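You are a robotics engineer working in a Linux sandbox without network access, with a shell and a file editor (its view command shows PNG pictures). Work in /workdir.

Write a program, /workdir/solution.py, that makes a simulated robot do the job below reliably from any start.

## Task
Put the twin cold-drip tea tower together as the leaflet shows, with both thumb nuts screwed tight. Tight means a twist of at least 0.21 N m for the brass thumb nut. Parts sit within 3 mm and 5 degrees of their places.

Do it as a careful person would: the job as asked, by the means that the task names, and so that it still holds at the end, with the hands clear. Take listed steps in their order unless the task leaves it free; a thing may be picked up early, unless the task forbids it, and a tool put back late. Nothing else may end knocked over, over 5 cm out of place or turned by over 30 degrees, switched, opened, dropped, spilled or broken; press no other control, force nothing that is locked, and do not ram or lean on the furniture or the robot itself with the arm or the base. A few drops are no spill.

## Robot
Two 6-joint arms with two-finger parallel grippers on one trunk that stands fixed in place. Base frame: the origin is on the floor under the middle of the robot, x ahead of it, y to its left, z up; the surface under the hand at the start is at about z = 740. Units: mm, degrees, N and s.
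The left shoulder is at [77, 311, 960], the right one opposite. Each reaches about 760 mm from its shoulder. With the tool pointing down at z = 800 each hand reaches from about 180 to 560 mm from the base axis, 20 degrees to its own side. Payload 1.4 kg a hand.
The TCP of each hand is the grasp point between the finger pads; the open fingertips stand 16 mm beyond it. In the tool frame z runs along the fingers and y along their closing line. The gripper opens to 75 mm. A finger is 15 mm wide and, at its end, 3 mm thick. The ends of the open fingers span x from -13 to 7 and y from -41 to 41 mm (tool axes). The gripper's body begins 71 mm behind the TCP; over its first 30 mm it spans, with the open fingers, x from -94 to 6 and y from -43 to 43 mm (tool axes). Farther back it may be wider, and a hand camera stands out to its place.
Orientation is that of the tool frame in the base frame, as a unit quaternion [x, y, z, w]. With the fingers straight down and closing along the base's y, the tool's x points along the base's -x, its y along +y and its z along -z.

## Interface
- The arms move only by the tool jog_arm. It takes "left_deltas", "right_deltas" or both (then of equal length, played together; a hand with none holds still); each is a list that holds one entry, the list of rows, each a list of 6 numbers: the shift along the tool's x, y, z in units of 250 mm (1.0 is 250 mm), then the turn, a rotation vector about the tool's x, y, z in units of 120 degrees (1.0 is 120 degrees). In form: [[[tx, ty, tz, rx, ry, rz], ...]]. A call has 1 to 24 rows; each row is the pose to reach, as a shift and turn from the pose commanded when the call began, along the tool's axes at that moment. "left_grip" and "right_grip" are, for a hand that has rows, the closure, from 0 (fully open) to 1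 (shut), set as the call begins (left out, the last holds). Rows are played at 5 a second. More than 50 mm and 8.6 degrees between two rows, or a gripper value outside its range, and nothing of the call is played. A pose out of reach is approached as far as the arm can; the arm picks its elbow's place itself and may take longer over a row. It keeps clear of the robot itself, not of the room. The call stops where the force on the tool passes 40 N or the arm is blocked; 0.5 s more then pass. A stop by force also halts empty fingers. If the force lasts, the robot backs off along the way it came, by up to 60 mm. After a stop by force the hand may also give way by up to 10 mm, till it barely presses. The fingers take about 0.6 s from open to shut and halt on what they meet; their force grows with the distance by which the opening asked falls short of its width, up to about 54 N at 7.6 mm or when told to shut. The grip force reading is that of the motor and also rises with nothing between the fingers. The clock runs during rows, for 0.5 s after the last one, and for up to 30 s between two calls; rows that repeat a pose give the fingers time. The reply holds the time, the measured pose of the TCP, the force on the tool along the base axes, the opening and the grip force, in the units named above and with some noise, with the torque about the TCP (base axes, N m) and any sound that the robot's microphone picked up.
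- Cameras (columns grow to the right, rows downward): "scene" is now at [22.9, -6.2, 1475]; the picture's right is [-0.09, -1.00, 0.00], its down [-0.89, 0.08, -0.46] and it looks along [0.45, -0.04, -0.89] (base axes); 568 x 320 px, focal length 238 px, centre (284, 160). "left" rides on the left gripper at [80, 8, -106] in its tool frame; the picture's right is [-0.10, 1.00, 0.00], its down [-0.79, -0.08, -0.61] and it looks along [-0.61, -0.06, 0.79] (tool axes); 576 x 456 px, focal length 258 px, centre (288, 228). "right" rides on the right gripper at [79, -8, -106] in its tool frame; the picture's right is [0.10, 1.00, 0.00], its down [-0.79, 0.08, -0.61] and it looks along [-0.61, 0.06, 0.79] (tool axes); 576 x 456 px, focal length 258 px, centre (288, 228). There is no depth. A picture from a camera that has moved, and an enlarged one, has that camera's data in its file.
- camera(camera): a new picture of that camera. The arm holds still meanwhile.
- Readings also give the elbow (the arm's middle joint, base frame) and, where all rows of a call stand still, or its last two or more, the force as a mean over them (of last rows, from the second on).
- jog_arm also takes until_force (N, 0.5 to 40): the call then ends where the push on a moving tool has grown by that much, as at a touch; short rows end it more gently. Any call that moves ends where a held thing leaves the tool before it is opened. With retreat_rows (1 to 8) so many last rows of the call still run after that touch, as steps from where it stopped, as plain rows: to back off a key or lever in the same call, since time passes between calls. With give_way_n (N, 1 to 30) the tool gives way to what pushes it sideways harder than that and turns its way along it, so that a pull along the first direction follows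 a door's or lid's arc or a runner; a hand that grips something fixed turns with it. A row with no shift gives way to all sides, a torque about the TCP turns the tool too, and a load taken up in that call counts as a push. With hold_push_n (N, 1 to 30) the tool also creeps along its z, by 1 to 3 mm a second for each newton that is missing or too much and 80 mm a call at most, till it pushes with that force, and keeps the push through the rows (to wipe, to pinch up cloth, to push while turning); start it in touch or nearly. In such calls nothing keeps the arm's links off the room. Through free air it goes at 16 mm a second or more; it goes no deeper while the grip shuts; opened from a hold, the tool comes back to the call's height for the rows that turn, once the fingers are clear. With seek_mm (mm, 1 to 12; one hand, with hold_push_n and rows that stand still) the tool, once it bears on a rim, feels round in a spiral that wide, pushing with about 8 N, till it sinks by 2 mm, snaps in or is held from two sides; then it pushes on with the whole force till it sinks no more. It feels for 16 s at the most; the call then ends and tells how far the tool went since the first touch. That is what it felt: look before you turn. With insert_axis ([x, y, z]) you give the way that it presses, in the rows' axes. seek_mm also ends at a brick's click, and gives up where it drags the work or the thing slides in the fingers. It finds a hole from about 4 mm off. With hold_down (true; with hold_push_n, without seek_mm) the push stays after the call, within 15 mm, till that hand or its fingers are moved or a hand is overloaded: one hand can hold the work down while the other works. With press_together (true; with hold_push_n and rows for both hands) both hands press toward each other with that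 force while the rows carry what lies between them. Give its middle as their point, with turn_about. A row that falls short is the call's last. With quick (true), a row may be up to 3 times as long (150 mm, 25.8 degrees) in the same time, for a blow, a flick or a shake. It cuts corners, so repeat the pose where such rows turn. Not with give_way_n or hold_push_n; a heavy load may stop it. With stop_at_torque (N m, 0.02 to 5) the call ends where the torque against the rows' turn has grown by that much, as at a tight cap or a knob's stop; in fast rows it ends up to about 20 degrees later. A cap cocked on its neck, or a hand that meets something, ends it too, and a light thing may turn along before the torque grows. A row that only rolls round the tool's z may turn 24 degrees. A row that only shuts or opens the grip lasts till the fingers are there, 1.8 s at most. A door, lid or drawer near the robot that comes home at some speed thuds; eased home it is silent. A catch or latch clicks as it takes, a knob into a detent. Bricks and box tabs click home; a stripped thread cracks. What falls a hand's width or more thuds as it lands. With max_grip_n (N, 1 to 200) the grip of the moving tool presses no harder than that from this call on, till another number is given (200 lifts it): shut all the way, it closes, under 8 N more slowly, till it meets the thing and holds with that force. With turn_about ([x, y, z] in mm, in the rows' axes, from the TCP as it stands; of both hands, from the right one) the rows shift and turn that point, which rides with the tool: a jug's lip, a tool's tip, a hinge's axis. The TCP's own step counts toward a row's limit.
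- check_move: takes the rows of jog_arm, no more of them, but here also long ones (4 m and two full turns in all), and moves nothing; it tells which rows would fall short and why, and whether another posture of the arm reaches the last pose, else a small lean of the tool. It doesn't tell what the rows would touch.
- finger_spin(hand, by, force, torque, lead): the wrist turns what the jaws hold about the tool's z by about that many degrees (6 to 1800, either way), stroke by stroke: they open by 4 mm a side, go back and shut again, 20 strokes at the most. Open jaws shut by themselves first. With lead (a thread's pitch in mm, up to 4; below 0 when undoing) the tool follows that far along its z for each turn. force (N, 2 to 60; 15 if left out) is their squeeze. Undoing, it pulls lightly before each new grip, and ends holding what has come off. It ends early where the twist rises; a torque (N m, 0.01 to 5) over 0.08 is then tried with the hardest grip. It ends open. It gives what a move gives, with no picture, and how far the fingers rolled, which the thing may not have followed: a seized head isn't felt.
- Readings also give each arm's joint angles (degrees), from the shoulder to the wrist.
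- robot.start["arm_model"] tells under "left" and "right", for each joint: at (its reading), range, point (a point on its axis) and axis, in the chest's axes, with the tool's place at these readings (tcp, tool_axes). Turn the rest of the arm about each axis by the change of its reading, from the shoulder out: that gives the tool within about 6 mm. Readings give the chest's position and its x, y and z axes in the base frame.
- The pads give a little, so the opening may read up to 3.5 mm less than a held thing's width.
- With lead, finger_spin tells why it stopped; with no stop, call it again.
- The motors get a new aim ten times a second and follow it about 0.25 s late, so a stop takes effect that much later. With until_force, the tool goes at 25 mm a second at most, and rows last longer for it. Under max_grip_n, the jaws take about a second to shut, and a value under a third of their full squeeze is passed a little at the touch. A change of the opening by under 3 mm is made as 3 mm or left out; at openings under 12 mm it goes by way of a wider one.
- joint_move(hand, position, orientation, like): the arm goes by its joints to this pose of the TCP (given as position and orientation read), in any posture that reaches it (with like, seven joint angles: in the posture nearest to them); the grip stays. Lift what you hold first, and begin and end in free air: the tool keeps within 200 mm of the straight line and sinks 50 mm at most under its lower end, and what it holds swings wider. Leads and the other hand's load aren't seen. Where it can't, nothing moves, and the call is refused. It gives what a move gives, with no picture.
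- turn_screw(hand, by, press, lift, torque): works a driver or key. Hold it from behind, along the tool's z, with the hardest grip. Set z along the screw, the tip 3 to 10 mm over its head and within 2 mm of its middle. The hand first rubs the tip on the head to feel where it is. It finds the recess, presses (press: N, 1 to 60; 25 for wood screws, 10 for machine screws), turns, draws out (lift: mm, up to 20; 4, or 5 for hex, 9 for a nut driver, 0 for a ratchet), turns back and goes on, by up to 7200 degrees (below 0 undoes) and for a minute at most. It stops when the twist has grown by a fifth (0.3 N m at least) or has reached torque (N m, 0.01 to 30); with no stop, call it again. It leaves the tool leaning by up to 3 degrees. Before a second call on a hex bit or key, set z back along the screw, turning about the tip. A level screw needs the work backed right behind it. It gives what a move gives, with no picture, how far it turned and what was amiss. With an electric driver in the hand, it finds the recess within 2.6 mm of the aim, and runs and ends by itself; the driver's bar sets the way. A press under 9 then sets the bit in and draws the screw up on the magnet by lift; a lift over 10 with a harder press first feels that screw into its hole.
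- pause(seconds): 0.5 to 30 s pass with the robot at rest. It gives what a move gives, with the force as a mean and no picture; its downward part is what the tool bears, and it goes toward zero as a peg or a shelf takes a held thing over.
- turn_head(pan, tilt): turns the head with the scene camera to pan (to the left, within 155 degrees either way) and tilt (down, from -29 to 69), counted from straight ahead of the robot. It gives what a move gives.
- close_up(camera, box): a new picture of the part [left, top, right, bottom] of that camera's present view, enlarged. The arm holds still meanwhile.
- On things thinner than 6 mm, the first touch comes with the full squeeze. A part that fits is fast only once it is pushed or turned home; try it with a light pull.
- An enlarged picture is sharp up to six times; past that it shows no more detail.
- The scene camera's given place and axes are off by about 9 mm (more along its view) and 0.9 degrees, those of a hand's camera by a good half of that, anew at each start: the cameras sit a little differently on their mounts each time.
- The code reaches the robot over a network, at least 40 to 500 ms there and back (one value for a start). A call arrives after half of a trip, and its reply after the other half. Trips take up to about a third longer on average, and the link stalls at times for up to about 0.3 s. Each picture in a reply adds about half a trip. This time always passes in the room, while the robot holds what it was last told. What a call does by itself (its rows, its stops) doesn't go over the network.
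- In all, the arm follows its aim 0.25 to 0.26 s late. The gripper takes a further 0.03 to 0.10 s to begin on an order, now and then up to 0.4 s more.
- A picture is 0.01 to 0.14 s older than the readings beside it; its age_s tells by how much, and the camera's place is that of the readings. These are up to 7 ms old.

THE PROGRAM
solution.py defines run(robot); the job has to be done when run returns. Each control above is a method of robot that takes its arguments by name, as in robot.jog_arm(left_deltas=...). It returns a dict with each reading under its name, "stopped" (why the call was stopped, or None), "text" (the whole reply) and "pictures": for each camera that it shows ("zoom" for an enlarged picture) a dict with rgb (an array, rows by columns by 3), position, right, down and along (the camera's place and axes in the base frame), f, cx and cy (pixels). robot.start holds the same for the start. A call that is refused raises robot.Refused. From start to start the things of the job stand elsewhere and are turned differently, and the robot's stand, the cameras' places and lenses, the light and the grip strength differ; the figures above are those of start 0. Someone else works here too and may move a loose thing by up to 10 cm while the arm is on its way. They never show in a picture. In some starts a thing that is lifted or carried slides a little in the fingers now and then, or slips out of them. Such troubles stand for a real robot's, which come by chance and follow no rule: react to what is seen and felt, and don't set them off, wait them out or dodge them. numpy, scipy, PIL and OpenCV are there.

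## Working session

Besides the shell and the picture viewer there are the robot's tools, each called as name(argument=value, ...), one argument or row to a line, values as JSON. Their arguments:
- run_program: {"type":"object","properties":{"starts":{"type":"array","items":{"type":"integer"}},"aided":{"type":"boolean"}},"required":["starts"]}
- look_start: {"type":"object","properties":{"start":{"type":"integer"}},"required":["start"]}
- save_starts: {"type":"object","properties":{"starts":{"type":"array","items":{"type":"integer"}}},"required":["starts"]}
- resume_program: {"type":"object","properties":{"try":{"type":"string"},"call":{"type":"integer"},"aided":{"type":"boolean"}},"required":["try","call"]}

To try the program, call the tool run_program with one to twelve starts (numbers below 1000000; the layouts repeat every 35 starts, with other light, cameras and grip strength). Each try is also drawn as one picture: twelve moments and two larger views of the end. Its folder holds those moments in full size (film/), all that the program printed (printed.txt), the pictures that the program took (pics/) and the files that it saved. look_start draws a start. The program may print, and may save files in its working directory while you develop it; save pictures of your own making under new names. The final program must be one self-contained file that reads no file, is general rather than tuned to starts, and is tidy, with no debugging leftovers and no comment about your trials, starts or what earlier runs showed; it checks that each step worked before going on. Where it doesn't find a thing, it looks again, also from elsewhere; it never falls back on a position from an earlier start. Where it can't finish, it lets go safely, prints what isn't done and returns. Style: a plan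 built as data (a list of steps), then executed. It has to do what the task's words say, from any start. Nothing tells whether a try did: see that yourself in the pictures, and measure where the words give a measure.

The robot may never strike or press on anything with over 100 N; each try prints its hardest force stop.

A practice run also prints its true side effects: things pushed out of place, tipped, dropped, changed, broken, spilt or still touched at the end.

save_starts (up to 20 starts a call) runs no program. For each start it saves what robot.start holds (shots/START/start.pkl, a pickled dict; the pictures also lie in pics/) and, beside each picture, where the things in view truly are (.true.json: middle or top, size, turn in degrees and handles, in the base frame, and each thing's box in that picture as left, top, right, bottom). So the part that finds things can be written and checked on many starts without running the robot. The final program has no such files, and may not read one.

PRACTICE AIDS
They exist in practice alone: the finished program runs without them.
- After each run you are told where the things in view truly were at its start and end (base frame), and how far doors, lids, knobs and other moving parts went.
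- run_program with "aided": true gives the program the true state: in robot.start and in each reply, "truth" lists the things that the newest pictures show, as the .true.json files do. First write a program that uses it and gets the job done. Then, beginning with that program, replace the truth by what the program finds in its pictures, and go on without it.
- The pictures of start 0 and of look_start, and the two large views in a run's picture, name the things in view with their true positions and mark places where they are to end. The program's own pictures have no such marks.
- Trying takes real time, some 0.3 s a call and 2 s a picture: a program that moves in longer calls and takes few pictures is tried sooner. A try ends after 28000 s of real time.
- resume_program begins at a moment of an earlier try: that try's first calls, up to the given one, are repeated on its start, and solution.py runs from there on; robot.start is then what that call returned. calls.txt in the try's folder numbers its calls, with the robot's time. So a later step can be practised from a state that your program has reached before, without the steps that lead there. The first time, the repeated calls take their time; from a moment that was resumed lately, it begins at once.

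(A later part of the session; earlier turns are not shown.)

```bash
cd /workdir; cat src/80_skills.py
```

```text
# ---------------------------------------------------------------------------- taking and leaving parts

LIGHT_GRIP, FULL_GRIP = 12, 200


def confirm(rig, hand, part):
    """Measures a resting part from close by, and forgets it if it is not there."""
    points = part.centre() + 1.25 * (part.corners() - part.centre())
    fit, sightings = locate(rig, [rig.look(eye, points, 20 if eye else 8) for eye in (hand, None)], part, (3, 12),
                            either_way=not standing(part.T) and part.kind not in REVERSIBLE)
    TRACE(fit, "confirm")
    if not fit or not sightings[0].used:
        forget(rig, part)
        rig.refuted.append((part.kind, part.centre()))
        raise Trouble(f"the {part.kind} is not where it was")
    fit.polish()
    NOTE("confirmed", twist_of(inverse(part.T) @ fit.pose(fit.anchor(part))))
    fit.commit()


def squared(grip, kind):
    """A grip as the flat fingers leave it: the part's axis lies midway between them."""
    axis = grip[:3, 2] * (1, 0, 1)
    turn = turn_onto(grip[:3, 1], np.array([0, np.sign(grip[1, 1]), 0])) if kind == "shelf" else turn_onto(grip[:3, 2], axis)
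    grip = pose(turn) @ grip
    return moved(grip, (0, -grip[1, 3], 0))


def take(rig, part, grasp):
    """Goes to a part, measures it, and shuts the fingers on it."""
    hand, opening, part.T = grasp.hand, opening_for(grasp.hold), grasp.source
    NOTE("grasp", hand.name, grasp.merit, grasp.ease, part.T[:3, 3], grasp.hold, float(np.degrees(np.arctan2(np.hypot(*grasp.pick[:2, 2]), -grasp.pick[2, 2]))), grasp.pick[:3, 3], grasp.target[:3, 3])
    rig.travel(rig.other(hand), PARKED)
    rig.travel(hand, hand.angles_for(moved(part.T @ grasp.pick, STANDOFF * grasp.back + 4 * UP)), opening)
    confirm(rig, hand, part)
    if np.linalg.norm(part.T[:3, 3] - grasp.source[:3, 3]) > 10 or angle_between(part.T[:3, 2], grasp.source[:3, 2]) > 15 * DEG:
        raise Trouble(f"the {part.kind} has moved")
    T = part.T @ grasp.pick
    rig.glide(hand, moved(T, 35 * grasp.back + 3 * UP), 15)
    rig.settle(hand, moved(T, 22 * grasp.back + 2 * UP), grasp.back, 1.3)
    rig.glide(hand, T, 5)
    NOTE("at grasp", twist_of(inverse(T) @ hand.tool()))
    rig.set_opening(hand, 0, max_grip_n=FULL_GRIP)
    NOTE("shut", twist_of(inverse(T) @ hand.tool()), hand.width)
    if not grasp.hold.width - 5 < hand.width < grasp.hold.width + 5:
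        rig.set_opening(hand, opening)
        rig.glide(hand, moved(T, STANDOFF * grasp.back + 4 * UP))
        forget(rig, part)
        raise Trouble(f"the fingers missed the {part.kind}")
    part.T = part.T @ grasp.pick @ inverse(grasp.place)
    hand.held, hand.grip, hand.bias = part, squared(inverse(hand.tool()) @ part.T, part.kind), hand.aim - hand.q
    hand.origin = None if in_caddy(caddy_of(rig), part) else part.T


def raise_hand(rig, hand, height):
    rig.glide(hand, moved(hand.wanted(), height * UP), 8)


def check_grip(rig, hand, nearby=np.zeros((0, 3))):
    """Looks at the held part and at points around it. Gives the fit that tells how it lies in the fingers, and the views."""
    views = [rig.look(eye, np.vstack([hand.held.corners(), nearby]), 14 if eye else 8) for eye in (hand, None)]
    fit, _ = locate(rig, views, hand.held, (2, 7, 16))
    if not fit:
        KEEP_VIEW(rig, views[0], "lost")
        raise Trouble(f"the {hand.held.kind} cannot be made out between the fingers")
    return fit, views


def back_off(rig, hand, without=None):
    """Draws the free hand back the way that has most room."""
    obstacles = [thing for thing in rig.things if thing is not without]
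    eases, ways = ease_of_leaving(rig, hand, hand.tool()[None], hand.width, obstacles)
    hand.bias = np.zeros(6)
    rig.glide(hand, moved(hand.tool(), (STANDOFF if eases[0] > -3 else 30) * ways[0] + 4 * UP), 9)


def let_go(rig, hand):
    """Takes the strain off a part that rests, opens the fingers and draws the hand back."""
    part, hand.held = hand.held, None
    rig.play(hand, np.array([hand.q, hand.q]))
    rig.set_opening(hand, min(FULL_WIDTH, hand.width + 14))
    back_off(rig, hand, part)


def put_down(rig, hand, T):
    """Carries the held part to a pose on the table and leaves it there."""
    part = hand.held
    rig.travel(hand, hand.angles_for(moved(T, 35 * UP) @ inverse(hand.grip)))
    check_grip(rig, hand)[0].commit()
    rig.settle(hand, moved(T, 9 * UP) @ inverse(hand.grip), UP, 1.5, apply(hand.grip, key_points(part.kind)))
    rig.glide(hand, moved(T, -4 * UP) @ inverse(hand.grip), 2)
    part.T = pose(T[:3, :3], (*part.T[:2, 3], T[2, 3]))
    NOTE("put down", twist_of(inverse(T) @ hand.tool() @ hand.grip))
    let_go(rig, hand)


def set_aside(rig, hand):
    """Puts the held part down wherever its grip allows, upright if it can be, or else back where it was."""
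    part = hand.held
    rig.lost.add(part.kind)
    obstacles, sides = [thing for thing in rig.things if thing is not part], spin(2, np.arange(0, 360, 15) * DEG)
    for lying in [False] * (part.kind != "needle") + [True] * (part.kind != "shelf"):
        places = (free_places(rig, part, lying)[:600:3, None] @ (sides[::12] if part.kind == "shelf" else sides)).reshape(-1, 4, 4)
        places = places[np.abs((places @ inverse(hand.grip))[:, 2, 1]) < 0.15]
        places = places[np.sort(rig.random.permutation(len(places))[:1200])]
        eases = ease_of_visit(rig, hand, places @ inverse(hand.grip), 40, hand.width, hand.width + 14, obstacles)[0]
        if len(places) and eases.max() > 0:
            return put_down(rig, hand, places[np.minimum(eases, 8).argmax()])
    if hand.origin is None:
        raise Trouble(f"there is no place to put the {part.kind} down")
    put_down(rig, hand, hand.origin)


# ---------------------------------------------------------------------------- seating parts

def place_of(rig, step):
    return rig.base.T @ shift(step.x, 0, step.z)


def built(rig, kind, step):
    """The part of a kind on the tower that is nearest to a step's place."""
    return min((t for t in rig.tower() if t.kind == kind), key=lambda t: np.linalg.norm(t.seat[:3, 3] - (step.x, 0, step.z)))


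def seat_of(rig, step):
    """Where the step's part has to enter, given where the part that takes it has come to be."""
    host, mouth = built(rig, step.host, step), np.array([step.x, 0, step.entry])
    off = apply(host.T @ inverse(host.seat), mouth) - apply(rig.base.T, mouth)
    return moved(place_of(rig, step), off * (1, 1, 0))


def key_points(kind):
    """The points of a part that have to be in line as it enters."""
    if kind == "shelf":
        return np.array([(-ROD_X, 0, 0), (ROD_X, 0, 0), (0, 60, 0)])
    return np.array([(0, 0, 0), (0, 0, 50)])


def offsets(part, seat):
    """How far to the side of a seat a part is, and how far above it its highest entering point."""
    points = apply(inverse(seat) @ part.T, key_points(part.kind)[:2 if part.kind == "shelf" else 1])
    return np.hypot(np.abs(points[:, 0]) - ROD_X * (part.kind == "shelf"), points[:, 1]).max(), points[:, 2].max()


def entered(part, seat, step):
    aside, height = offsets(part, seat)
    return aside < 7 and height < step.entry - step.z - 2.5


def sight(rig, hand, step):
    """Measures the held part against the tower. Gives the step from true poses to the arm's own reckoning."""
    part, host = hand.held, built(rig, step.host, step)
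    mouth = np.array([step.x, 0, min(step.entry - 20, part.T[2, 3] - TABLE)])
    fit, views = check_grip(rig, hand, apply(rig.base.T, around(mouth, 45)))
    tower = [fit.spot_tower(view, {host} - {rig.base}, least=0.4) for view in views]
    for view in views * (host is not rig.base):
        fit.spot(view, host, least=0.4)
    fit.polish()
    TRACE(fit, "sight")
    if not any(s.used for s in tower) and max(s.count for s in tower) > 150:
        raise Trouble("the tower is not where it was")
    NOTE("doubt", [fit.doubt(fit.place(part, views[0]), p, fit.anchor(host)) for p in key_points(part.kind)], "grip change", twist_of(fit.pose(fit.anchor(part)) @ inverse(hand.grip)))
    fit.commit()
    return hand.tool() @ inverse(fit.pose(fit.tool(hand, views[0])))


def line_up(rig, hand, step):
    """Brings the held part to hover right over its seat, and gives that seat in the arm's own reckoning."""
    points, play = key_points(step.kind), MANNERS[step.kind].play
    seat = sight(rig, hand, step) @ seat_of(rig, step)
    for _ in range(3):
        hover = moved(seat, (step.entry - step.z + HOVER) * UP)
        rig.settle(hand, hover @ inverse(hand.grip), UP, 0.8 * play, apply(hand.grip, points))
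        seat = sight(rig, hand, step) @ seat_of(rig, step)
        aside, height = offsets(hand.held, seat)
        NOTE("hover", aside, height - (step.entry - step.z), twist_of(inverse(seat) @ hand.held.T))
        if aside < 1.3 * play and angle_between(hand.held.T[:3, 2], UP) < 2.5 * DEG:
            break
    return seat


def rub(rig, hand, T, radius, force=2.5):
    """Presses down at a pose and circles about it, wider and then narrower again."""
    rows = np.arange(24)
    reach = radius * np.interp(rows, (3, 9, 16, 20), (0, 1, 1, 0))
    q = hand.angles_for(moved(T, np.c_[reach * np.cos(rows), reach * np.sin(rows), 0 * rows]))
    rig.play(hand, q + hand.bias + hand.strain(q, -force * UP) * np.interp(rows, (-1, 3, 19, 22), (0, 1, 1, 0))[:, None])


def lower(rig, hand, seat, goal, enough, pace):
    """Lowers the held part toward a height over its seat, rubbing it about where it hangs. True once it is low enough."""
    rig.glide(hand, moved(seat, goal * UP) @ inverse(hand.grip), pace)
    for radius in (2.5, 4.5, 0):
        aside, height = offsets(hand.held, seat)
        NOTE("lower", goal, enough, "height", height, twist_of(inverse(seat) @ hand.held.T), FORCE(hand))
        if height < enough or not radius:
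            return height < enough and aside < 9
        rub(rig, hand, moved(seat, max(goal, height - 6) * UP) @ inverse(hand.grip), radius)


def enter(rig, hand, step):
    """Lines the held part up and gets its lower end into or onto what takes it. Gives the arm's reckoning there."""
    depth = step.entry - step.z
    for _ in range(5):
        lower(rig, hand, line_up(rig, hand, step), max(depth - 7, -3), depth - 2.5, 2)
        reckoning = sight(rig, hand, step)
        seat = reckoning @ seat_of(rig, step)
        NOTE("entered?", offsets(hand.held, seat), depth)
        if entered(hand.held, seat, step):
            return reckoning
        rig.glide(hand, moved(seat, (depth + HOVER + 6) * UP) @ inverse(hand.grip), 5)
    raise Trouble(f"the {step.kind} does not enter")


def bring_home(rig, hand, step, reckoning):
    """Carries the entered part down to its seat, and pushes it toward the middle of its place."""
    for _ in range(4):
        place = reckoning @ place_of(rig, step)
        aside, height = offsets(hand.held, place)
        NOTE("home?", aside, height)
        if height > 2.5:
            for goal in [*np.arange(height - 15, 8, -50), -3]:
                if not lower(rig, hand, place, goal, goal + 9 if goal > 0 else 4, 6 if goal > 0 else 4):
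                    break
        elif aside > 2:
            goal = hand.angles_for(moved(hand.tool(), (place[:3, 3] - hand.held.T[:3, 3]) * (1, 1, 0) - 0.5 * UP))
            rig.play(hand, np.array([goal + share * LAG * np.tanh((goal - hand.q) / (0.1 * DEG)) for share in (0, 0.4, 0.7, 0.7)]))
        else:
            return
        reckoning = sight(rig, hand, step)
        if not entered(hand.held, reckoning @ seat_of(rig, step), step) and step.entry - step.z > 8:
            raise Trouble(f"the {step.kind} has come out again")


def check_seat(rig, views, part, step):
    """Whether a part sits in its place, by the views and if need be by another look. If so, it now belongs to the tower."""
    for look in range(3):
        if look or len(views) < 2:
            views = views + look_closely(rig, part.corners()[::5], 60 + np.ptp(part.corners()[:, :2], axis=0).max() / 4, 0)
        part.seat = shift(step.x, 0, step.z)
        fit, _ = locate(rig, views, part, (3, 10), True)
        TRACE(fit, "seated")
        if fit:
            fit.polish()
            fit.commit()
            aside, height = offsets(part, place_of(rig, step))
            NOTE("seated", aside, height, twist_of(inverse(place_of(rig, step)) @ part.T))
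            if aside < 3.6 and height < (5 if part.kind == "nut" else 2.5) and angle_between(part.T[:3, 2], UP) < 3.5 * DEG:
                part.seat = part.seat @ spin(2, heading(part.T) - heading(rig.base.T))
                return True
        part.seat = None
    if not fit:
        forget(rig, part)
    return False


def surroundings(part):
    return np.vstack([part.corners(), around(part.T[:3, 3], 45)])


def fit_part(rig, step):
    """Fetches a part of the step's kind and seats it. One that is already at the seat comes first."""
    parts = [thing for thing in rig.loose() if thing.kind == step.kind]
    for part in parts:
        off = apply(inverse(place_of(rig, step)), part.centre())
        if np.hypot(*off[:2]) < 30 and off[2] > 0:
            if check_seat(rig, [rig.look(None, surroundings(part))], part, step):
                return
            parts = [part] * (part in rig.things)
    if not parts:
        raise Trouble(f"no {step.kind} is to be found")
    for _ in range(4):
        seat = seat_of(rig, step)
        part, grasp = plan_transfer(rig, parts, seat, step.entry - step.z + HOVER + 13)
        hand, parts = grasp.hand, [part]
        take(rig, part, grasp)
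        if entered(part, seat, step):
            reckoning = sight(rig, hand, step)
            break
        raise_hand(rig, hand, MANNERS[step.kind].lift)
        if grasp.target is seat:
            if not follow_tower(rig, rig.look(None, tower_corners(rig), 30)):
                raise Trouble("the tower is not where it was")
            rig.travel(hand, hand.angles_for(moved(seat_of(rig, step), (step.entry - step.z + HOVER + 12) * UP) @ inverse(hand.grip)))
            reckoning = enter(rig, hand, step)
            break
        put_down(rig, hand, grasp.target)
    else:
        raise Trouble(f"the {step.kind} cannot be held so that it goes into place")
    bring_home(rig, hand, step, reckoning)
    let_go(rig, hand)
    part.T = seat_of(rig, step)
    if not check_seat(rig, [rig.look(eye, surroundings(part)) for eye in (hand, None)], part, step):
        raise Trouble(f"the {step.kind} is not seated")


# ---------------------------------------------------------------------------- screwing the nuts

THREAD, NUT_OPENING = 1.25, 48.0
TIGHT = 0.3           # N m; the 0.21 that is asked for, and a margin for the arm's reckoning


def gauge(rig, hand, nut):
    """The nut's height over its seat, and the step from true poses to the arm's own reckoning."""
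    view = rig.look(hand, surroundings(nut))
    fit, _ = locate(rig, [view], nut, (3, 12), True)
    TRACE(fit, "gauge")
    if not fit:
        raise Trouble("the nut is not to be seen on its rod")
    fit.polish()
    fit.commit()
    return offsets(nut, rig.base.T @ nut.seat)[1], hand.tool() @ inverse(fit.pose(fit.tool(hand, view)))


def stroke(rig, hand, tools, height, grip, press=0.0, **options):
    """Grips the nut, turns it through the tool poses, lets go and comes back. True if the twist stopped the turn."""
    turned = np.array([twist_of(T @ inverse(tools[0]))[5] for T in tools])
    q = hand.angles_for(moved(tools, np.outer(np.maximum(height + THREAD * turned / (2 * np.pi), 0), UP)))
    pressing = hand.strain(q, -press * UP) * np.clip(np.minimum(np.arange(len(q)), np.arange(len(q))[::-1]) / 2, 0, 1)[:, None]
    stopped = False
    try:
        rig.set_opening(hand, 0, max_grip_n=grip)
        if not 25 < hand.width < 33:
            raise Trouble("the fingers missed the nut")
        rig.play(hand, q + pressing, **options)
    except Blocked as stop:
        if "stop_at_torque" not in options:
            raise
        stopped = "torque" in str(stop)
    finally:
        NOTE("stroke", grip, stopped, MOMENT(hand), FORCE(hand), hand.width, float(np.degrees(twist_of(hand.tool() @ inverse(tools[0]))[5])))
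        rig.set_opening(hand, NUT_OPENING)
    back = q[np.abs(q - hand.q).max(1).argmin()::-1]
    rig.play(hand, np.vstack([back[::max(1, int(5.2 * DEG / abs(turned[1])))], q[:1]]))
    return stopped


def screw_tight(rig, step):
    """Runs a nut down its rod with a light grip, then twists it with the full grip till it resists twice in a row."""
    nut = built(rig, "nut", step)
    nut.seat = shift(step.x, 0, step.z)
    hand, tools, way = plan_stroke(rig, nut, NUT_OPENING)
    NOTE("stroke plan", hand.name, 5 * (len(tools) - 1), float(np.degrees(np.arccos(-tools[0][2, 2]))))
    rig.travel(rig.other(hand), PARKED)
    rig.travel(hand, hand.angles_for(moved(tools[0], STANDOFF * way + 10 * UP)), NUT_OPENING)
    height, reckoning = gauge(rig, hand, nut)
    rig.glide(hand, reckoning @ moved(tools[0], height * UP), 6)
    fall, idle = THREAD * 5 * (len(tools) - 1) / 360, 0
    for _ in range(40):
        before, (height, reckoning) = height, gauge(rig, hand, nut)
        idle = idle + 1 if before - height < 0.5 * fall else 0
        NOTE("nut height", height, idle)
        if idle > 5:
            raise Trouble("the nut does not go down its thread")
        last = height < 1 or height < 2 and idle > 1
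        for count in range(int((max(height, 0) + 0.3) / fall) + 1 if last else int(np.clip((height - 0.6) / fall, 1, 3))):
            stroke(rig, hand, reckoning @ tools, height - count * fall, LIGHT_GRIP, min(idle, 3.0) + 0.5 * bool(idle))
        if last:
            break
    stops = []
    slow = rig.base.T @ nut.seat @ spin(2, -np.arange(24) * 1.25 * DEG) @ inverse(rig.base.T @ nut.seat) @ tools[0]
    while stops[-2:] != [True, True] and len(stops) < 14:
        stops.append(stroke(rig, hand, reckoning @ slow, 0, FULL_GRIP, stop_at_torque=TIGHT))
    height, _ = gauge(rig, hand, nut)
    NOTE("nut end", height, str(stops))
    back_off(rig, hand, nut)
    if stops[-2:] != [True, True] or height > 1.5:
        raise Trouble("the nut is not tight")
```

```bash
cd /workdir; cat src/50_rig.py
```

```text
# ---------------------------------------------------------------------------- hands and cameras

FULL_WIDTH, EMPTY = 75.0, 5.0
PARKED = np.array([-100, -10, 105, 80, 90, 0]) * DEG
ROW_SHIFT, ROW_TURN = 44.0, 7.8 * DEG
LAG = np.array([0.2, 0.3, 0.4, 0.45, 0.15, 0.25]) * DEG
MOST_BIAS = np.array([0.9, 1.3, 1.3, 3, 2, 3]) * DEG


class Trouble(Exception):
    """Something did not work as meant."""


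class Blocked(Trouble):
    """A move was stopped."""


def camera_pose(picture):
    u, _, v = np.linalg.svd(np.transpose([picture["right"], picture["down"], picture["along"]]))
    return pose(u @ v, picture["position"])


class Hand(Linkage):
    """One arm: what its motors read, what they were last told, and what it holds."""

    def __init__(self, name, start):
        super().__init__(1 if name == "left" else -1)
        self.name, self.q, self.aim, self.drift = name, None, None, 0
        self.held, self.grip, self.origin = None, None, None
        self.note(start)
        self.aim, self.bias, self.in_step = self.q, np.zeros(6), False
        self.lens, self.eye_error = start["pictures"][name], np.eye(4)
        self.mount = inverse(self.forward(self.q)) @ camera_pose(self.lens)
        self.body, self.fingers = hand_shape(self.side), [finger_shape(side) for side in SIDES]
        self.finger_skins = [finger.skin(8) for finger in self.fingers]
        self.skins = [(link, shape.skin(32), 14) for link, shape in LINK_SHAPES.items()] + [(6, self.body.skin(15), 4)]

    def note(self, reply):
        T = pose(Rotation.from_quat(reply[self.name + "_orientation"]).as_matrix(), reply[self.name + "_position"])
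        q = self.backward(T)
        if np.isnan(q).any():
            q = np.delete(reply[self.name + "_joint angles"], 2) * DEG
        if self.q is not None and abs(q[0] - self.q[0]) > 0.06 * DEG:
            self.drift = np.sign(self.aim[0] - q[0])
        self.q, self.width = q, reply[self.name + "_width"]

    def tool(self):
        return self.true_frames(self.q, self.drift)[6]

    def wanted(self):
        """The pose that the arm was last meant to take; its aim lies beyond that by the bias."""
        return self.true_frames(self.aim - self.bias)[6]

    def efforts(self, way):
        """How many rows' worth each step between the postures is."""
        poses = self.forward(way)
        steps = inverse(poses[:-1]) @ poses[1:]
        return np.max([np.linalg.norm(steps[:, :3, 3], axis=1) / ROW_SHIFT, Rotation.from_matrix(steps[:, :3, :3]).magnitude() / ROW_TURN,
                       np.abs(np.diff(way, axis=0)).max(1) / (12 * DEG)], 0)

    def eye(self):
        return self.tool() @ self.mount @ self.eye_error

    def parts(self):
        frames = self.true_frames(self.q, self.drift)
        return ([Thing(shape, frames[link]) for link, shape in LINK_SHAPES.items()] + [Thing(self.body, frames[6])]
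                + [Thing(finger, frames[6] @ shift(0, side * self.width / 2, 0)) for side, finger in zip(SIDES, self.fingers)])

    def load(self):
        return apply(self.grip, self.held.shape.skin(12)) if self.held else None

    def points(self, q, width, load=None):
        """Points on the arm's surface at each posture, and the extra room that each is to be given."""
        frames = self.true_frames(q).astype(np.float32)
        skins = self.skins + [(6, skin + (0, side * width / 2, 0), 0) for side, skin in zip(SIDES, self.finger_skins)]
        if load is not None:
            skins = skins + [(6, load, 0)]
        points = np.concatenate([apply(frames[:, link], skin).astype(np.float32) for link, skin, _ in skins], 1)
        return points, np.concatenate([np.full(len(skin), room, np.float32) for _, skin, room in skins])


def clearance(points, extra, things, enough, floor=-np.inf):
    """For each set of points, its least distance from the things and the floor, up to what is enough."""
    gaps = np.minimum(points[..., 2] - floor - extra, enough)
    flat, flat_gaps, flat_extra = points.reshape(-1, 3), gaps.reshape(-1), np.tile(extra, len(points))
    x, y, z = np.ascontiguousarray(flat.T)
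    for thing in things:
        corners = thing.corners()
        low, high = corners.min(0) - enough - 14, corners.max(0) + enough + 14
        near = np.flatnonzero((z < high[2]) & (y > low[1]) & (y < high[1]) & (x > low[0]) & (x < high[0]))
        if len(near):
            planes, local = thing.planes().astype(np.float32), flat[near].T
            depth = np.min([(solid[:, :3] @ local + solid[:, 3:]).max(0) for solid in planes], 0)
            flat_gaps[near] = np.minimum(flat_gaps[near], depth - flat_extra[near])
    return gaps.min(1)


class Rig:
    """The robot's controls, in calibrated terms, and the things known to be around it."""

    def __init__(self, robot):
        self.robot, self.things, self.fences, self.base, self.map = robot, [], [], None, None
        self.lost, self.refuted, self.leads, self.caddy_load = set(), [], [], []
        self.random, self.variety = np.random.default_rng(0), 0.0
        self.hands = [Hand(name, robot.start) for name in ("left", "right")]
        self.head_lens, self.head_error = robot.start["pictures"]["scene"], np.eye(4)

    def call(self, control, **arguments):
        try:
            reply = getattr(self.robot, control)(**arguments)
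        except self.robot.Refused as refusal:
            raise Trouble(f"{control} was refused: {refusal}") from None
        if "left_position" in reply:
            for hand in self.hands:
                hand.note(reply)
                if hand.held:
                    hand.held.T = hand.tool() @ hand.grip
        return reply

    def play(self, hand, postures, opening=None, **options):
        """Plays one row for each posture. The opening, in mm, is set as the first row begins."""
        if np.isnan(postures).any():
            raise Trouble(f"a move is out of the {hand.name} arm's reach")
        if not hand.in_step and np.any(postures != hand.aim):
            self.catch_up(hand)
        way = np.vstack([hand.aim, postures])
        postures = np.vstack([np.linspace(a, b, int(0.93 * effort) + 2)[1:] for a, b, effort in zip(way, way[1:], hand.efforts(way))])
        for first in range(0, len(postures), 24):
            part = np.array(postures[first:first + 24])
            steps = inverse(hand.forward(hand.aim)) @ hand.forward(part)
            rows = np.c_[steps[:, :3, 3] / 250, Rotation.from_matrix(steps[:, :3, :3]).as_rotvec() / (120 * DEG)]
            if opening is not None:
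                options[hand.name + "_grip"] = float(np.clip(1 - opening / FULL_WIDTH, 0, 1))
            before, hand.aim = hand.aim, part[-1]
            try:
                reply = self.call("jog_arm", **{hand.name + "_deltas": [rows.tolist()]}, **options)
            except Trouble:
                hand.aim = before
                raise
            if reply["stopped"] or "out of reach" in reply["text"] or np.abs(hand.aim - hand.q).max() > 12 * DEG:
                hand.aim, hand.in_step = hand.q, False
                raise Blocked(reply["stopped"] or f"the {hand.name} arm fell short")
            if hand.held and hand.width < EMPTY:
                raise Trouble(f"the {hand.held.kind} has slipped out of the fingers")
        return reply

    def catch_up(self, hand):
        """Makes the arm's present pose its aim, which is unknown at the start and after a stop."""
        T = hand.forward(hand.q)
        hand.aim, hand.bias = hand.q, np.zeros(6)
        self.call("joint_move", hand=hand.name, position=T[:3, 3].tolist(),
                  orientation=Rotation.from_matrix(T[:3, :3]).as_quat().tolist(), like=np.insert(hand.q / DEG, 2, 0).tolist())
        hand.in_step = True

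    def rows_along(self, hand, way):
        """Postures for rows that follow a dense way and ease off at both of its ends."""
        effort = np.r_[0, np.cumsum(hand.efforts(way) + 1e-9)]
        count = int(effort[-1]) + 3
        speeds = np.minimum(1, 0.35 * np.minimum(np.arange(count) + 1, count - np.arange(count)))
        marks = np.cumsum(speeds) / speeds.sum() * effort[-1]
        return np.transpose([np.interp(marks, effort, angles) for angles in way.T])

    def swing(self, hand, corners, opening=None):
        """Moves through the postures, straight in joint angles."""
        corners = [hand.aim] + list(corners)
        legs = [self.rows_along(hand, np.linspace(a, b, 30)) for a, b in zip(corners, corners[1:])]
        return self.play(hand, np.vstack(legs), opening)

    def other(self, hand):
        return self.hands[hand is self.hands[0]]

    def holder(self, thing):
        return next((hand for hand in self.hands if hand.held is thing), None)

    def tower(self):
        return [thing for thing in self.things if thing.seat is not None]

    def loose(self):
        return [thing for thing in self.things if thing.seat is None]

    def obstacles(self, hand):
        return [thing for thing in self.things if thing is not hand.held] + self.fences + self.other(hand).parts()

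    def room(self, hand, q, width, obstacles, load=None, enough=30):
        """Clearance at each posture; far below zero beyond the joints' range. Gaps to the arm's own body count double."""
        gaps, good = np.full(len(q), -99.0), np.flatnonzero(leeway(q) > 0)
        upper_arm, wrist = Thing(LINK_SHAPES[1], np.eye(4)), len(hand.skins[0][1]) + len(hand.skins[1][1])
        for first in range(0, len(good), 200):
            chunk = good[first:first + 200]
            points, extra = hand.points(q[chunk], width, load)
            from_shoulder = apply(inverse(hand.true_frames(q[chunk])[:, 1]).astype(np.float32), points[:, wrist:])
            gaps[chunk] = np.min([clearance(points, extra, obstacles, enough, TABLE),
                                  2 * clearance(points[:, wrist:], extra[wrist:], [DECK, POSTS], enough / 2),
                                  2 * clearance(from_shoulder, extra[wrist:], [upper_arm], enough / 2)], 0)
        return gaps

    def route(self, hand, goal, width, margin=30):
        """Postures that lead to the goal with room to spare; near a tight end less room will do."""
        obstacles, load = self.obstacles(hand), hand.load()
        ends = np.clip([hand.aim, goal], LIMITS[0] + 1e-3, LIMITS[1] - 1e-3)
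        end_rooms, end_places = self.room(hand, ends, width, obstacles, load, margin), hand.forward(ends)[:, :3, 3]

        def free(a, b):
            way = np.linspace(a, b, int(np.abs(b - a).max() / (2 * DEG)) + 3)
            away = np.linalg.norm(hand.forward(way)[:, None, :3, 3] - end_places, axis=2)
            needed = np.minimum((end_rooms - 2 + 0.25 * np.maximum(away - 20, 0)).min(1), margin - 1)
            return all((self.room(hand, way[k::4], width, obstacles, load, margin) >= needed[k::4]).all() for k in (2, 0, 1, 3))

        if free(*ends):
            return [goal]
        tools = hand.true_frames(ends)[:, 6]
        offsets = [[0, 0, up] - back * T[:3, 2] for T in tools for up in (0, 50, 110, 180, 260) for back in (0, 50, 110)]
        vias = np.vstack([hand.angles_for(moved(np.repeat(tools, 15, 0), offsets)),
                          ends.mean(0) + self.random.normal(size=(150, 6)) * (np.abs(ends[1] - ends[0]) / 2 + 25 * DEG), [PARKED]])
        nodes = np.vstack([ends, vias[self.room(hand, vias, width, obstacles, load, margin) >= min(margin - 1, end_rooms.min())]])
        lengths = np.abs((nodes[:, None] - nodes) * (1.3, 1.3, 1, 0.8, 0.7, 0.6)).max(2) + 0.25
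        lengths[0, 1] = lengths[1, 0] = np.inf
        proven = set()
        for _ in range(250):
            before = dijkstra(lengths, indices=1, return_predecessors=True)[1]
            if before[0] < 0:
                break
            chain = [0]
            while chain[-1] != 1:
                chain.append(before[chain[-1]])
            for a, b in zip(chain, chain[1:]):
                if (a, b) not in proven and not free(nodes[a], nodes[b]):
                    lengths[a, b] = lengths[b, a] = np.inf
                    break
                proven.add((a, b))
            else:
                return list(nodes[chain[1:-1]]) + [goal]
        if margin > 12:
            return self.route(hand, goal, width, margin / 2)
        raise Trouble(f"no free way for the {hand.name} arm")

    def travel(self, hand, goal, opening=None, margin=30):
        if np.abs(goal - hand.aim).max() > 0.1 * DEG or opening is not None:
            self.swing(hand, self.route(hand, goal, max(hand.width, opening or 0), margin), opening)
            hand.bias = np.zeros(6)

    def glide(self, hand, T, pace=10, **options):
        """Moves the tool straight to a pose by about the pace, in mm, for each row."""
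        start = hand.wanted()
        twist = twist_of(inverse(start) @ T)
        count = int(max(np.linalg.norm(twist[:3]) / pace, np.linalg.norm(twist[3:]) / (0.3 * pace * DEG))) + 1
        way = hand.angles_for(np.array([blend(start, T, share) for share in np.r_[1:count + 1, count] / count]))
        if leeway(way).min() < -1:
            raise Trouble(f"a straight move is out of the {hand.name} arm's reach")
        return self.play(hand, way + hand.bias, **options)

    def settle(self, hand, T, back, tolerance, points=((0, 0, 0),), tries=6):
        """Comes up to a pose from behind, again and again, till friction lets the tool's points stop close enough."""
        goal = hand.angles_for(T)
        away = np.clip(7 * (hand.angles_for(moved(T, 2 * back)) - goal), -5 * DEG, 5 * DEG)
        if not hand.bias.any():
            hand.bias = -LAG * np.sign(away)
        away = np.sign(away) * np.maximum(np.abs(away), 1.2 * DEG)
        for attempt in range(tries):
            self.play(hand, goal + hand.bias + np.outer([0.7, 1, 1, 0.75, 0.5, 0.3, 0.13, 0, 0], away))
            misses = apply(hand.tool(), points) - apply(T, points)
            miss = np.linalg.norm(misses - 0.7 * np.outer(misses @ back, back), axis=1).max()
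            if miss < tolerance * (1 + 0.15 * attempt):
                break
            hand.bias = np.clip(hand.bias + (0.55 if attempt else 0.8) * np.clip(goal - hand.q, -DEG, DEG), -MOST_BIAS, MOST_BIAS)
            if attempt and misses.mean(0) @ back > 6:
                raise Blocked(f"something is in the {hand.name} hand's way")

    def set_opening(self, hand, opening, **options):
        self.play(hand, hand.aim[None], opening, **options)

    def turn_head(self, pan, tilt):
        self.call("turn_head", pan=pan, tilt=tilt)
        self.head_lens = self.call("camera", camera="scene")["pictures"]["scene"]

    def eye(self, hand):
        """Pose of a hand's camera, or of the head's for no hand."""
        return hand.eye() if hand else camera_pose(self.head_lens) @ self.head_error

    def pixels(self, hand, points):
        lens, local = hand.lens if hand else self.head_lens, apply(inverse(self.eye(hand)), points)
        return local[:, :2] / np.maximum(local[:, 2:], 1) * lens["f"] + (lens["cx"], lens["cy"])

    def snap(self, hand, box):
        return self.call("close_up", camera=hand.name if hand else "scene", box=[int(v) for v in box])["pictures"]["zoom"]

    def look(self, hand, points=None, border=8):
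        """A view from a hand's camera or the head's, enlarged so that the points fill it."""
        size = np.array((hand.lens if hand else self.head_lens)["rgb"].shape[1::-1])
        pixels = np.array([(0, 0), size]) if points is None else np.clip(self.pixels(hand, points), 0, size)
        span = size * np.clip(((np.ptp(pixels, axis=0) + 2 * border) / size).max(), 1 / 6, 1)
        low = np.clip((pixels.min(0) + pixels.max(0) - span) / 2, 0, size - span)
        picture = self.snap(hand, np.r_[low, low + span].round())
        return self.view(hand, picture["rgb"], picture["f"], (picture["cx"], picture["cy"]), camera_pose(picture))

    def view(self, hand, rgb, f, centre, given, turn=np.eye(4)):
        parts = [DECK] + [part for h in self.hands for part in h.parts()]
        blockers = grown(planes_of(parts), 2 if hand else 4) @ self.eye(hand) @ turn
        view = View(rgb, f, centre, blockers[blockers[..., 3].max(1) > 0])
        view.hand, view.given, view.turn, view.stances = hand, given, turn, {h: (tuple(h.q), h.drift) for h in self.hands}
        return view


class Fit(Adjustment):
    """An adjustment whose cameras ride on the robot. Reaches tell for some things by how many mm they may be off."""

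    def __init__(self, rig, reaches=(), calibrated=True):
        super().__init__()
        self.rig, self.reaches, self.jitter = rig, {rig.base: 0.25, **dict(reaches)}, (0.12 if calibrated else 0.06) * DEG
        self.tools, self.cameras, self.arms, self.anchors = {}, {}, {}, {}
        self.head = self.node(np.eye(4), spread(0.6, 0.05) if calibrated else spread((7, 7, 11), 0.8))
        for hand in rig.hands:
            root = self.node(hand.trunk @ hand.links[0], spread(0.3, 0.02) if calibrated else spread((12, 4, 4), (0.3, 0.7, 0)))
            eye = self.node(hand.eye_error, spread(0.35, 0.05) if calibrated else spread(2.8, 0.45))
            joints = np.full(6, 0.04) if calibrated else np.array([1.0, 0.4, 0.8, 2.8, 1.5, 1.9])
            self.arms[hand] = root, eye, self.unknowns(6), self.unknowns(6), joints * DEG, FLEX * (0 if calibrated else 0.3)

    def tool(self, hand, view):
        key = hand, view.stances[hand]
        if key not in self.tools:
            root, _, offsets, flexes, offset_sigmas, flex_sigmas = self.arms[hand]
            q, noise = np.array(key[1][0]), self.unknowns(6)
            node, torques = Node(root, inverse(hand.links[0])), hand.weight_torques(q)
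            for j, step in enumerate(hand.steps(hand.true_angles(q, key[1][1]))):
                basis = np.outer(np.eye(6)[3 + AXES[j]] * hand.signs[j], [offset_sigmas[j], flex_sigmas[j] * torques[j], self.jitter])
                node = Node(node, step, np.array([offsets[j], flexes[j], noise[j]]), basis)
            self.tools[key] = Node(node, FLANGE)
        return self.tools[key]

    def camera(self, view):
        if view not in self.cameras:
            if view.hand:
                mount = Node(self.tool(view.hand, view), inverse(view.hand.forward(np.array(view.stances[view.hand][0]))) @ view.given)
                node = under(mount, self.arms[view.hand][1])
            else:
                node = Node(None, view.given @ self.rig.head_error, self.head.columns, self.head.basis)
            self.cameras[view] = Node(node, view.turn)
        return self.cameras[view]

    def anchor(self, thing):
        """The node of a thing, with the freedom that its situation leaves it. A held thing's is in the tool frame."""
        if thing not in self.anchors:
            reach, holder, parent, T = self.reaches.get(thing, 2.0), self.rig.holder(thing), None, thing.T
            about = pose(spin(2, heading(T))[:3, :3], thing.centre())
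            if holder:
                about, T, doubts = np.eye(4), holder.grip, spread((reach, 0.7, reach), (0.25 * reach, 1.2 * reach, 0.25 * reach))
            elif thing is self.rig.base:
                doubts = spread((reach, reach, 0), (0, 0, reach / 3))
            elif thing.seat is not None:
                parent, T = self.anchor(self.rig.base), inverse(self.rig.base.T) @ T
                about, doubts = T, spread(reach / 3, reach / (10 if thing.kind == "shelf" else 3))
                if thing.kind == "nut":
                    doubts = spread((0.2, 0.2, reach / 2), 0)
            elif thing.kind == "shelf":
                doubts = spread((reach, reach, min(reach, 5)), (min(reach, 5), min(reach / 2, 3), reach / 2))
            elif thing.kind in BULKY:
                doubts = spread((reach, reach, 0), (0, 0, reach / 2))
            elif standing(T) and (T[2, 3] < TABLE + 14 or thing.kind == "nut"):
                doubts = spread((reach, reach, min(reach, 3) if thing.kind in ("tank", "chamber") else 0.5), (0.7, 0.7, 0))
            else:
                doubts = spread((reach, reach, min(reach, 2.5)), 1.5 * reach)
            self.anchors[thing] = Node(self.node(about, doubts, parent), inverse(about) @ T)
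        return self.anchors[thing]

    def place(self, thing, view):
        holder = self.rig.holder(thing)
        return under(self.tool(holder, view), self.anchor(thing)) if holder else self.anchor(thing)

    def spot(self, view, thing, **options):
        others = planes_of(t for t in self.rig.things if t is not thing)
        return self.see(view, self.camera(view), self.place(thing, view), thing.shape, others, **options)

    def spot_tower(self, view, without=(), **options):
        """Fits all that is built so far as one shape."""
        shape, built = Shape(), [thing for thing in self.rig.tower() if thing not in without]
        for thing in built:
            shape.join(thing.shape, inverse(self.rig.base.T) @ thing.T)
        others = planes_of(t for t in self.rig.things if t not in built)
        return self.see(view, self.camera(view), self.anchor(self.rig.base), shape, others, slack=0.25, **options)

    def commit(self):
        """Makes the estimate what is known of the things."""
        if self.rig.base in self.anchors:
            change = self.pose(self.anchors[self.rig.base]) @ inverse(self.rig.base.T)
            for thing in self.rig.tower():
                thing.T = change @ thing.T
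        for thing, node in self.anchors.items():
            holder, thing.T = self.rig.holder(thing), self.pose(node)
            if holder:
                holder.grip, thing.T = thing.T, holder.tool() @ thing.T

    def adopt(self):
        """Makes the estimate the robot's calibration."""
        self.rig.head_error = self.rig.head_error @ self.pose(self.head)
        for hand, (root, eye, offsets, flexes, offset_sigmas, flex_sigmas) in self.arms.items():
            hand.trunk, hand.eye_error = self.pose(root) @ inverse(hand.links[0]), self.pose(eye)
            hand.offsets, hand.flex = hand.offsets + offset_sigmas * self.x[offsets], hand.flex + flex_sigmas * self.x[flexes]
```

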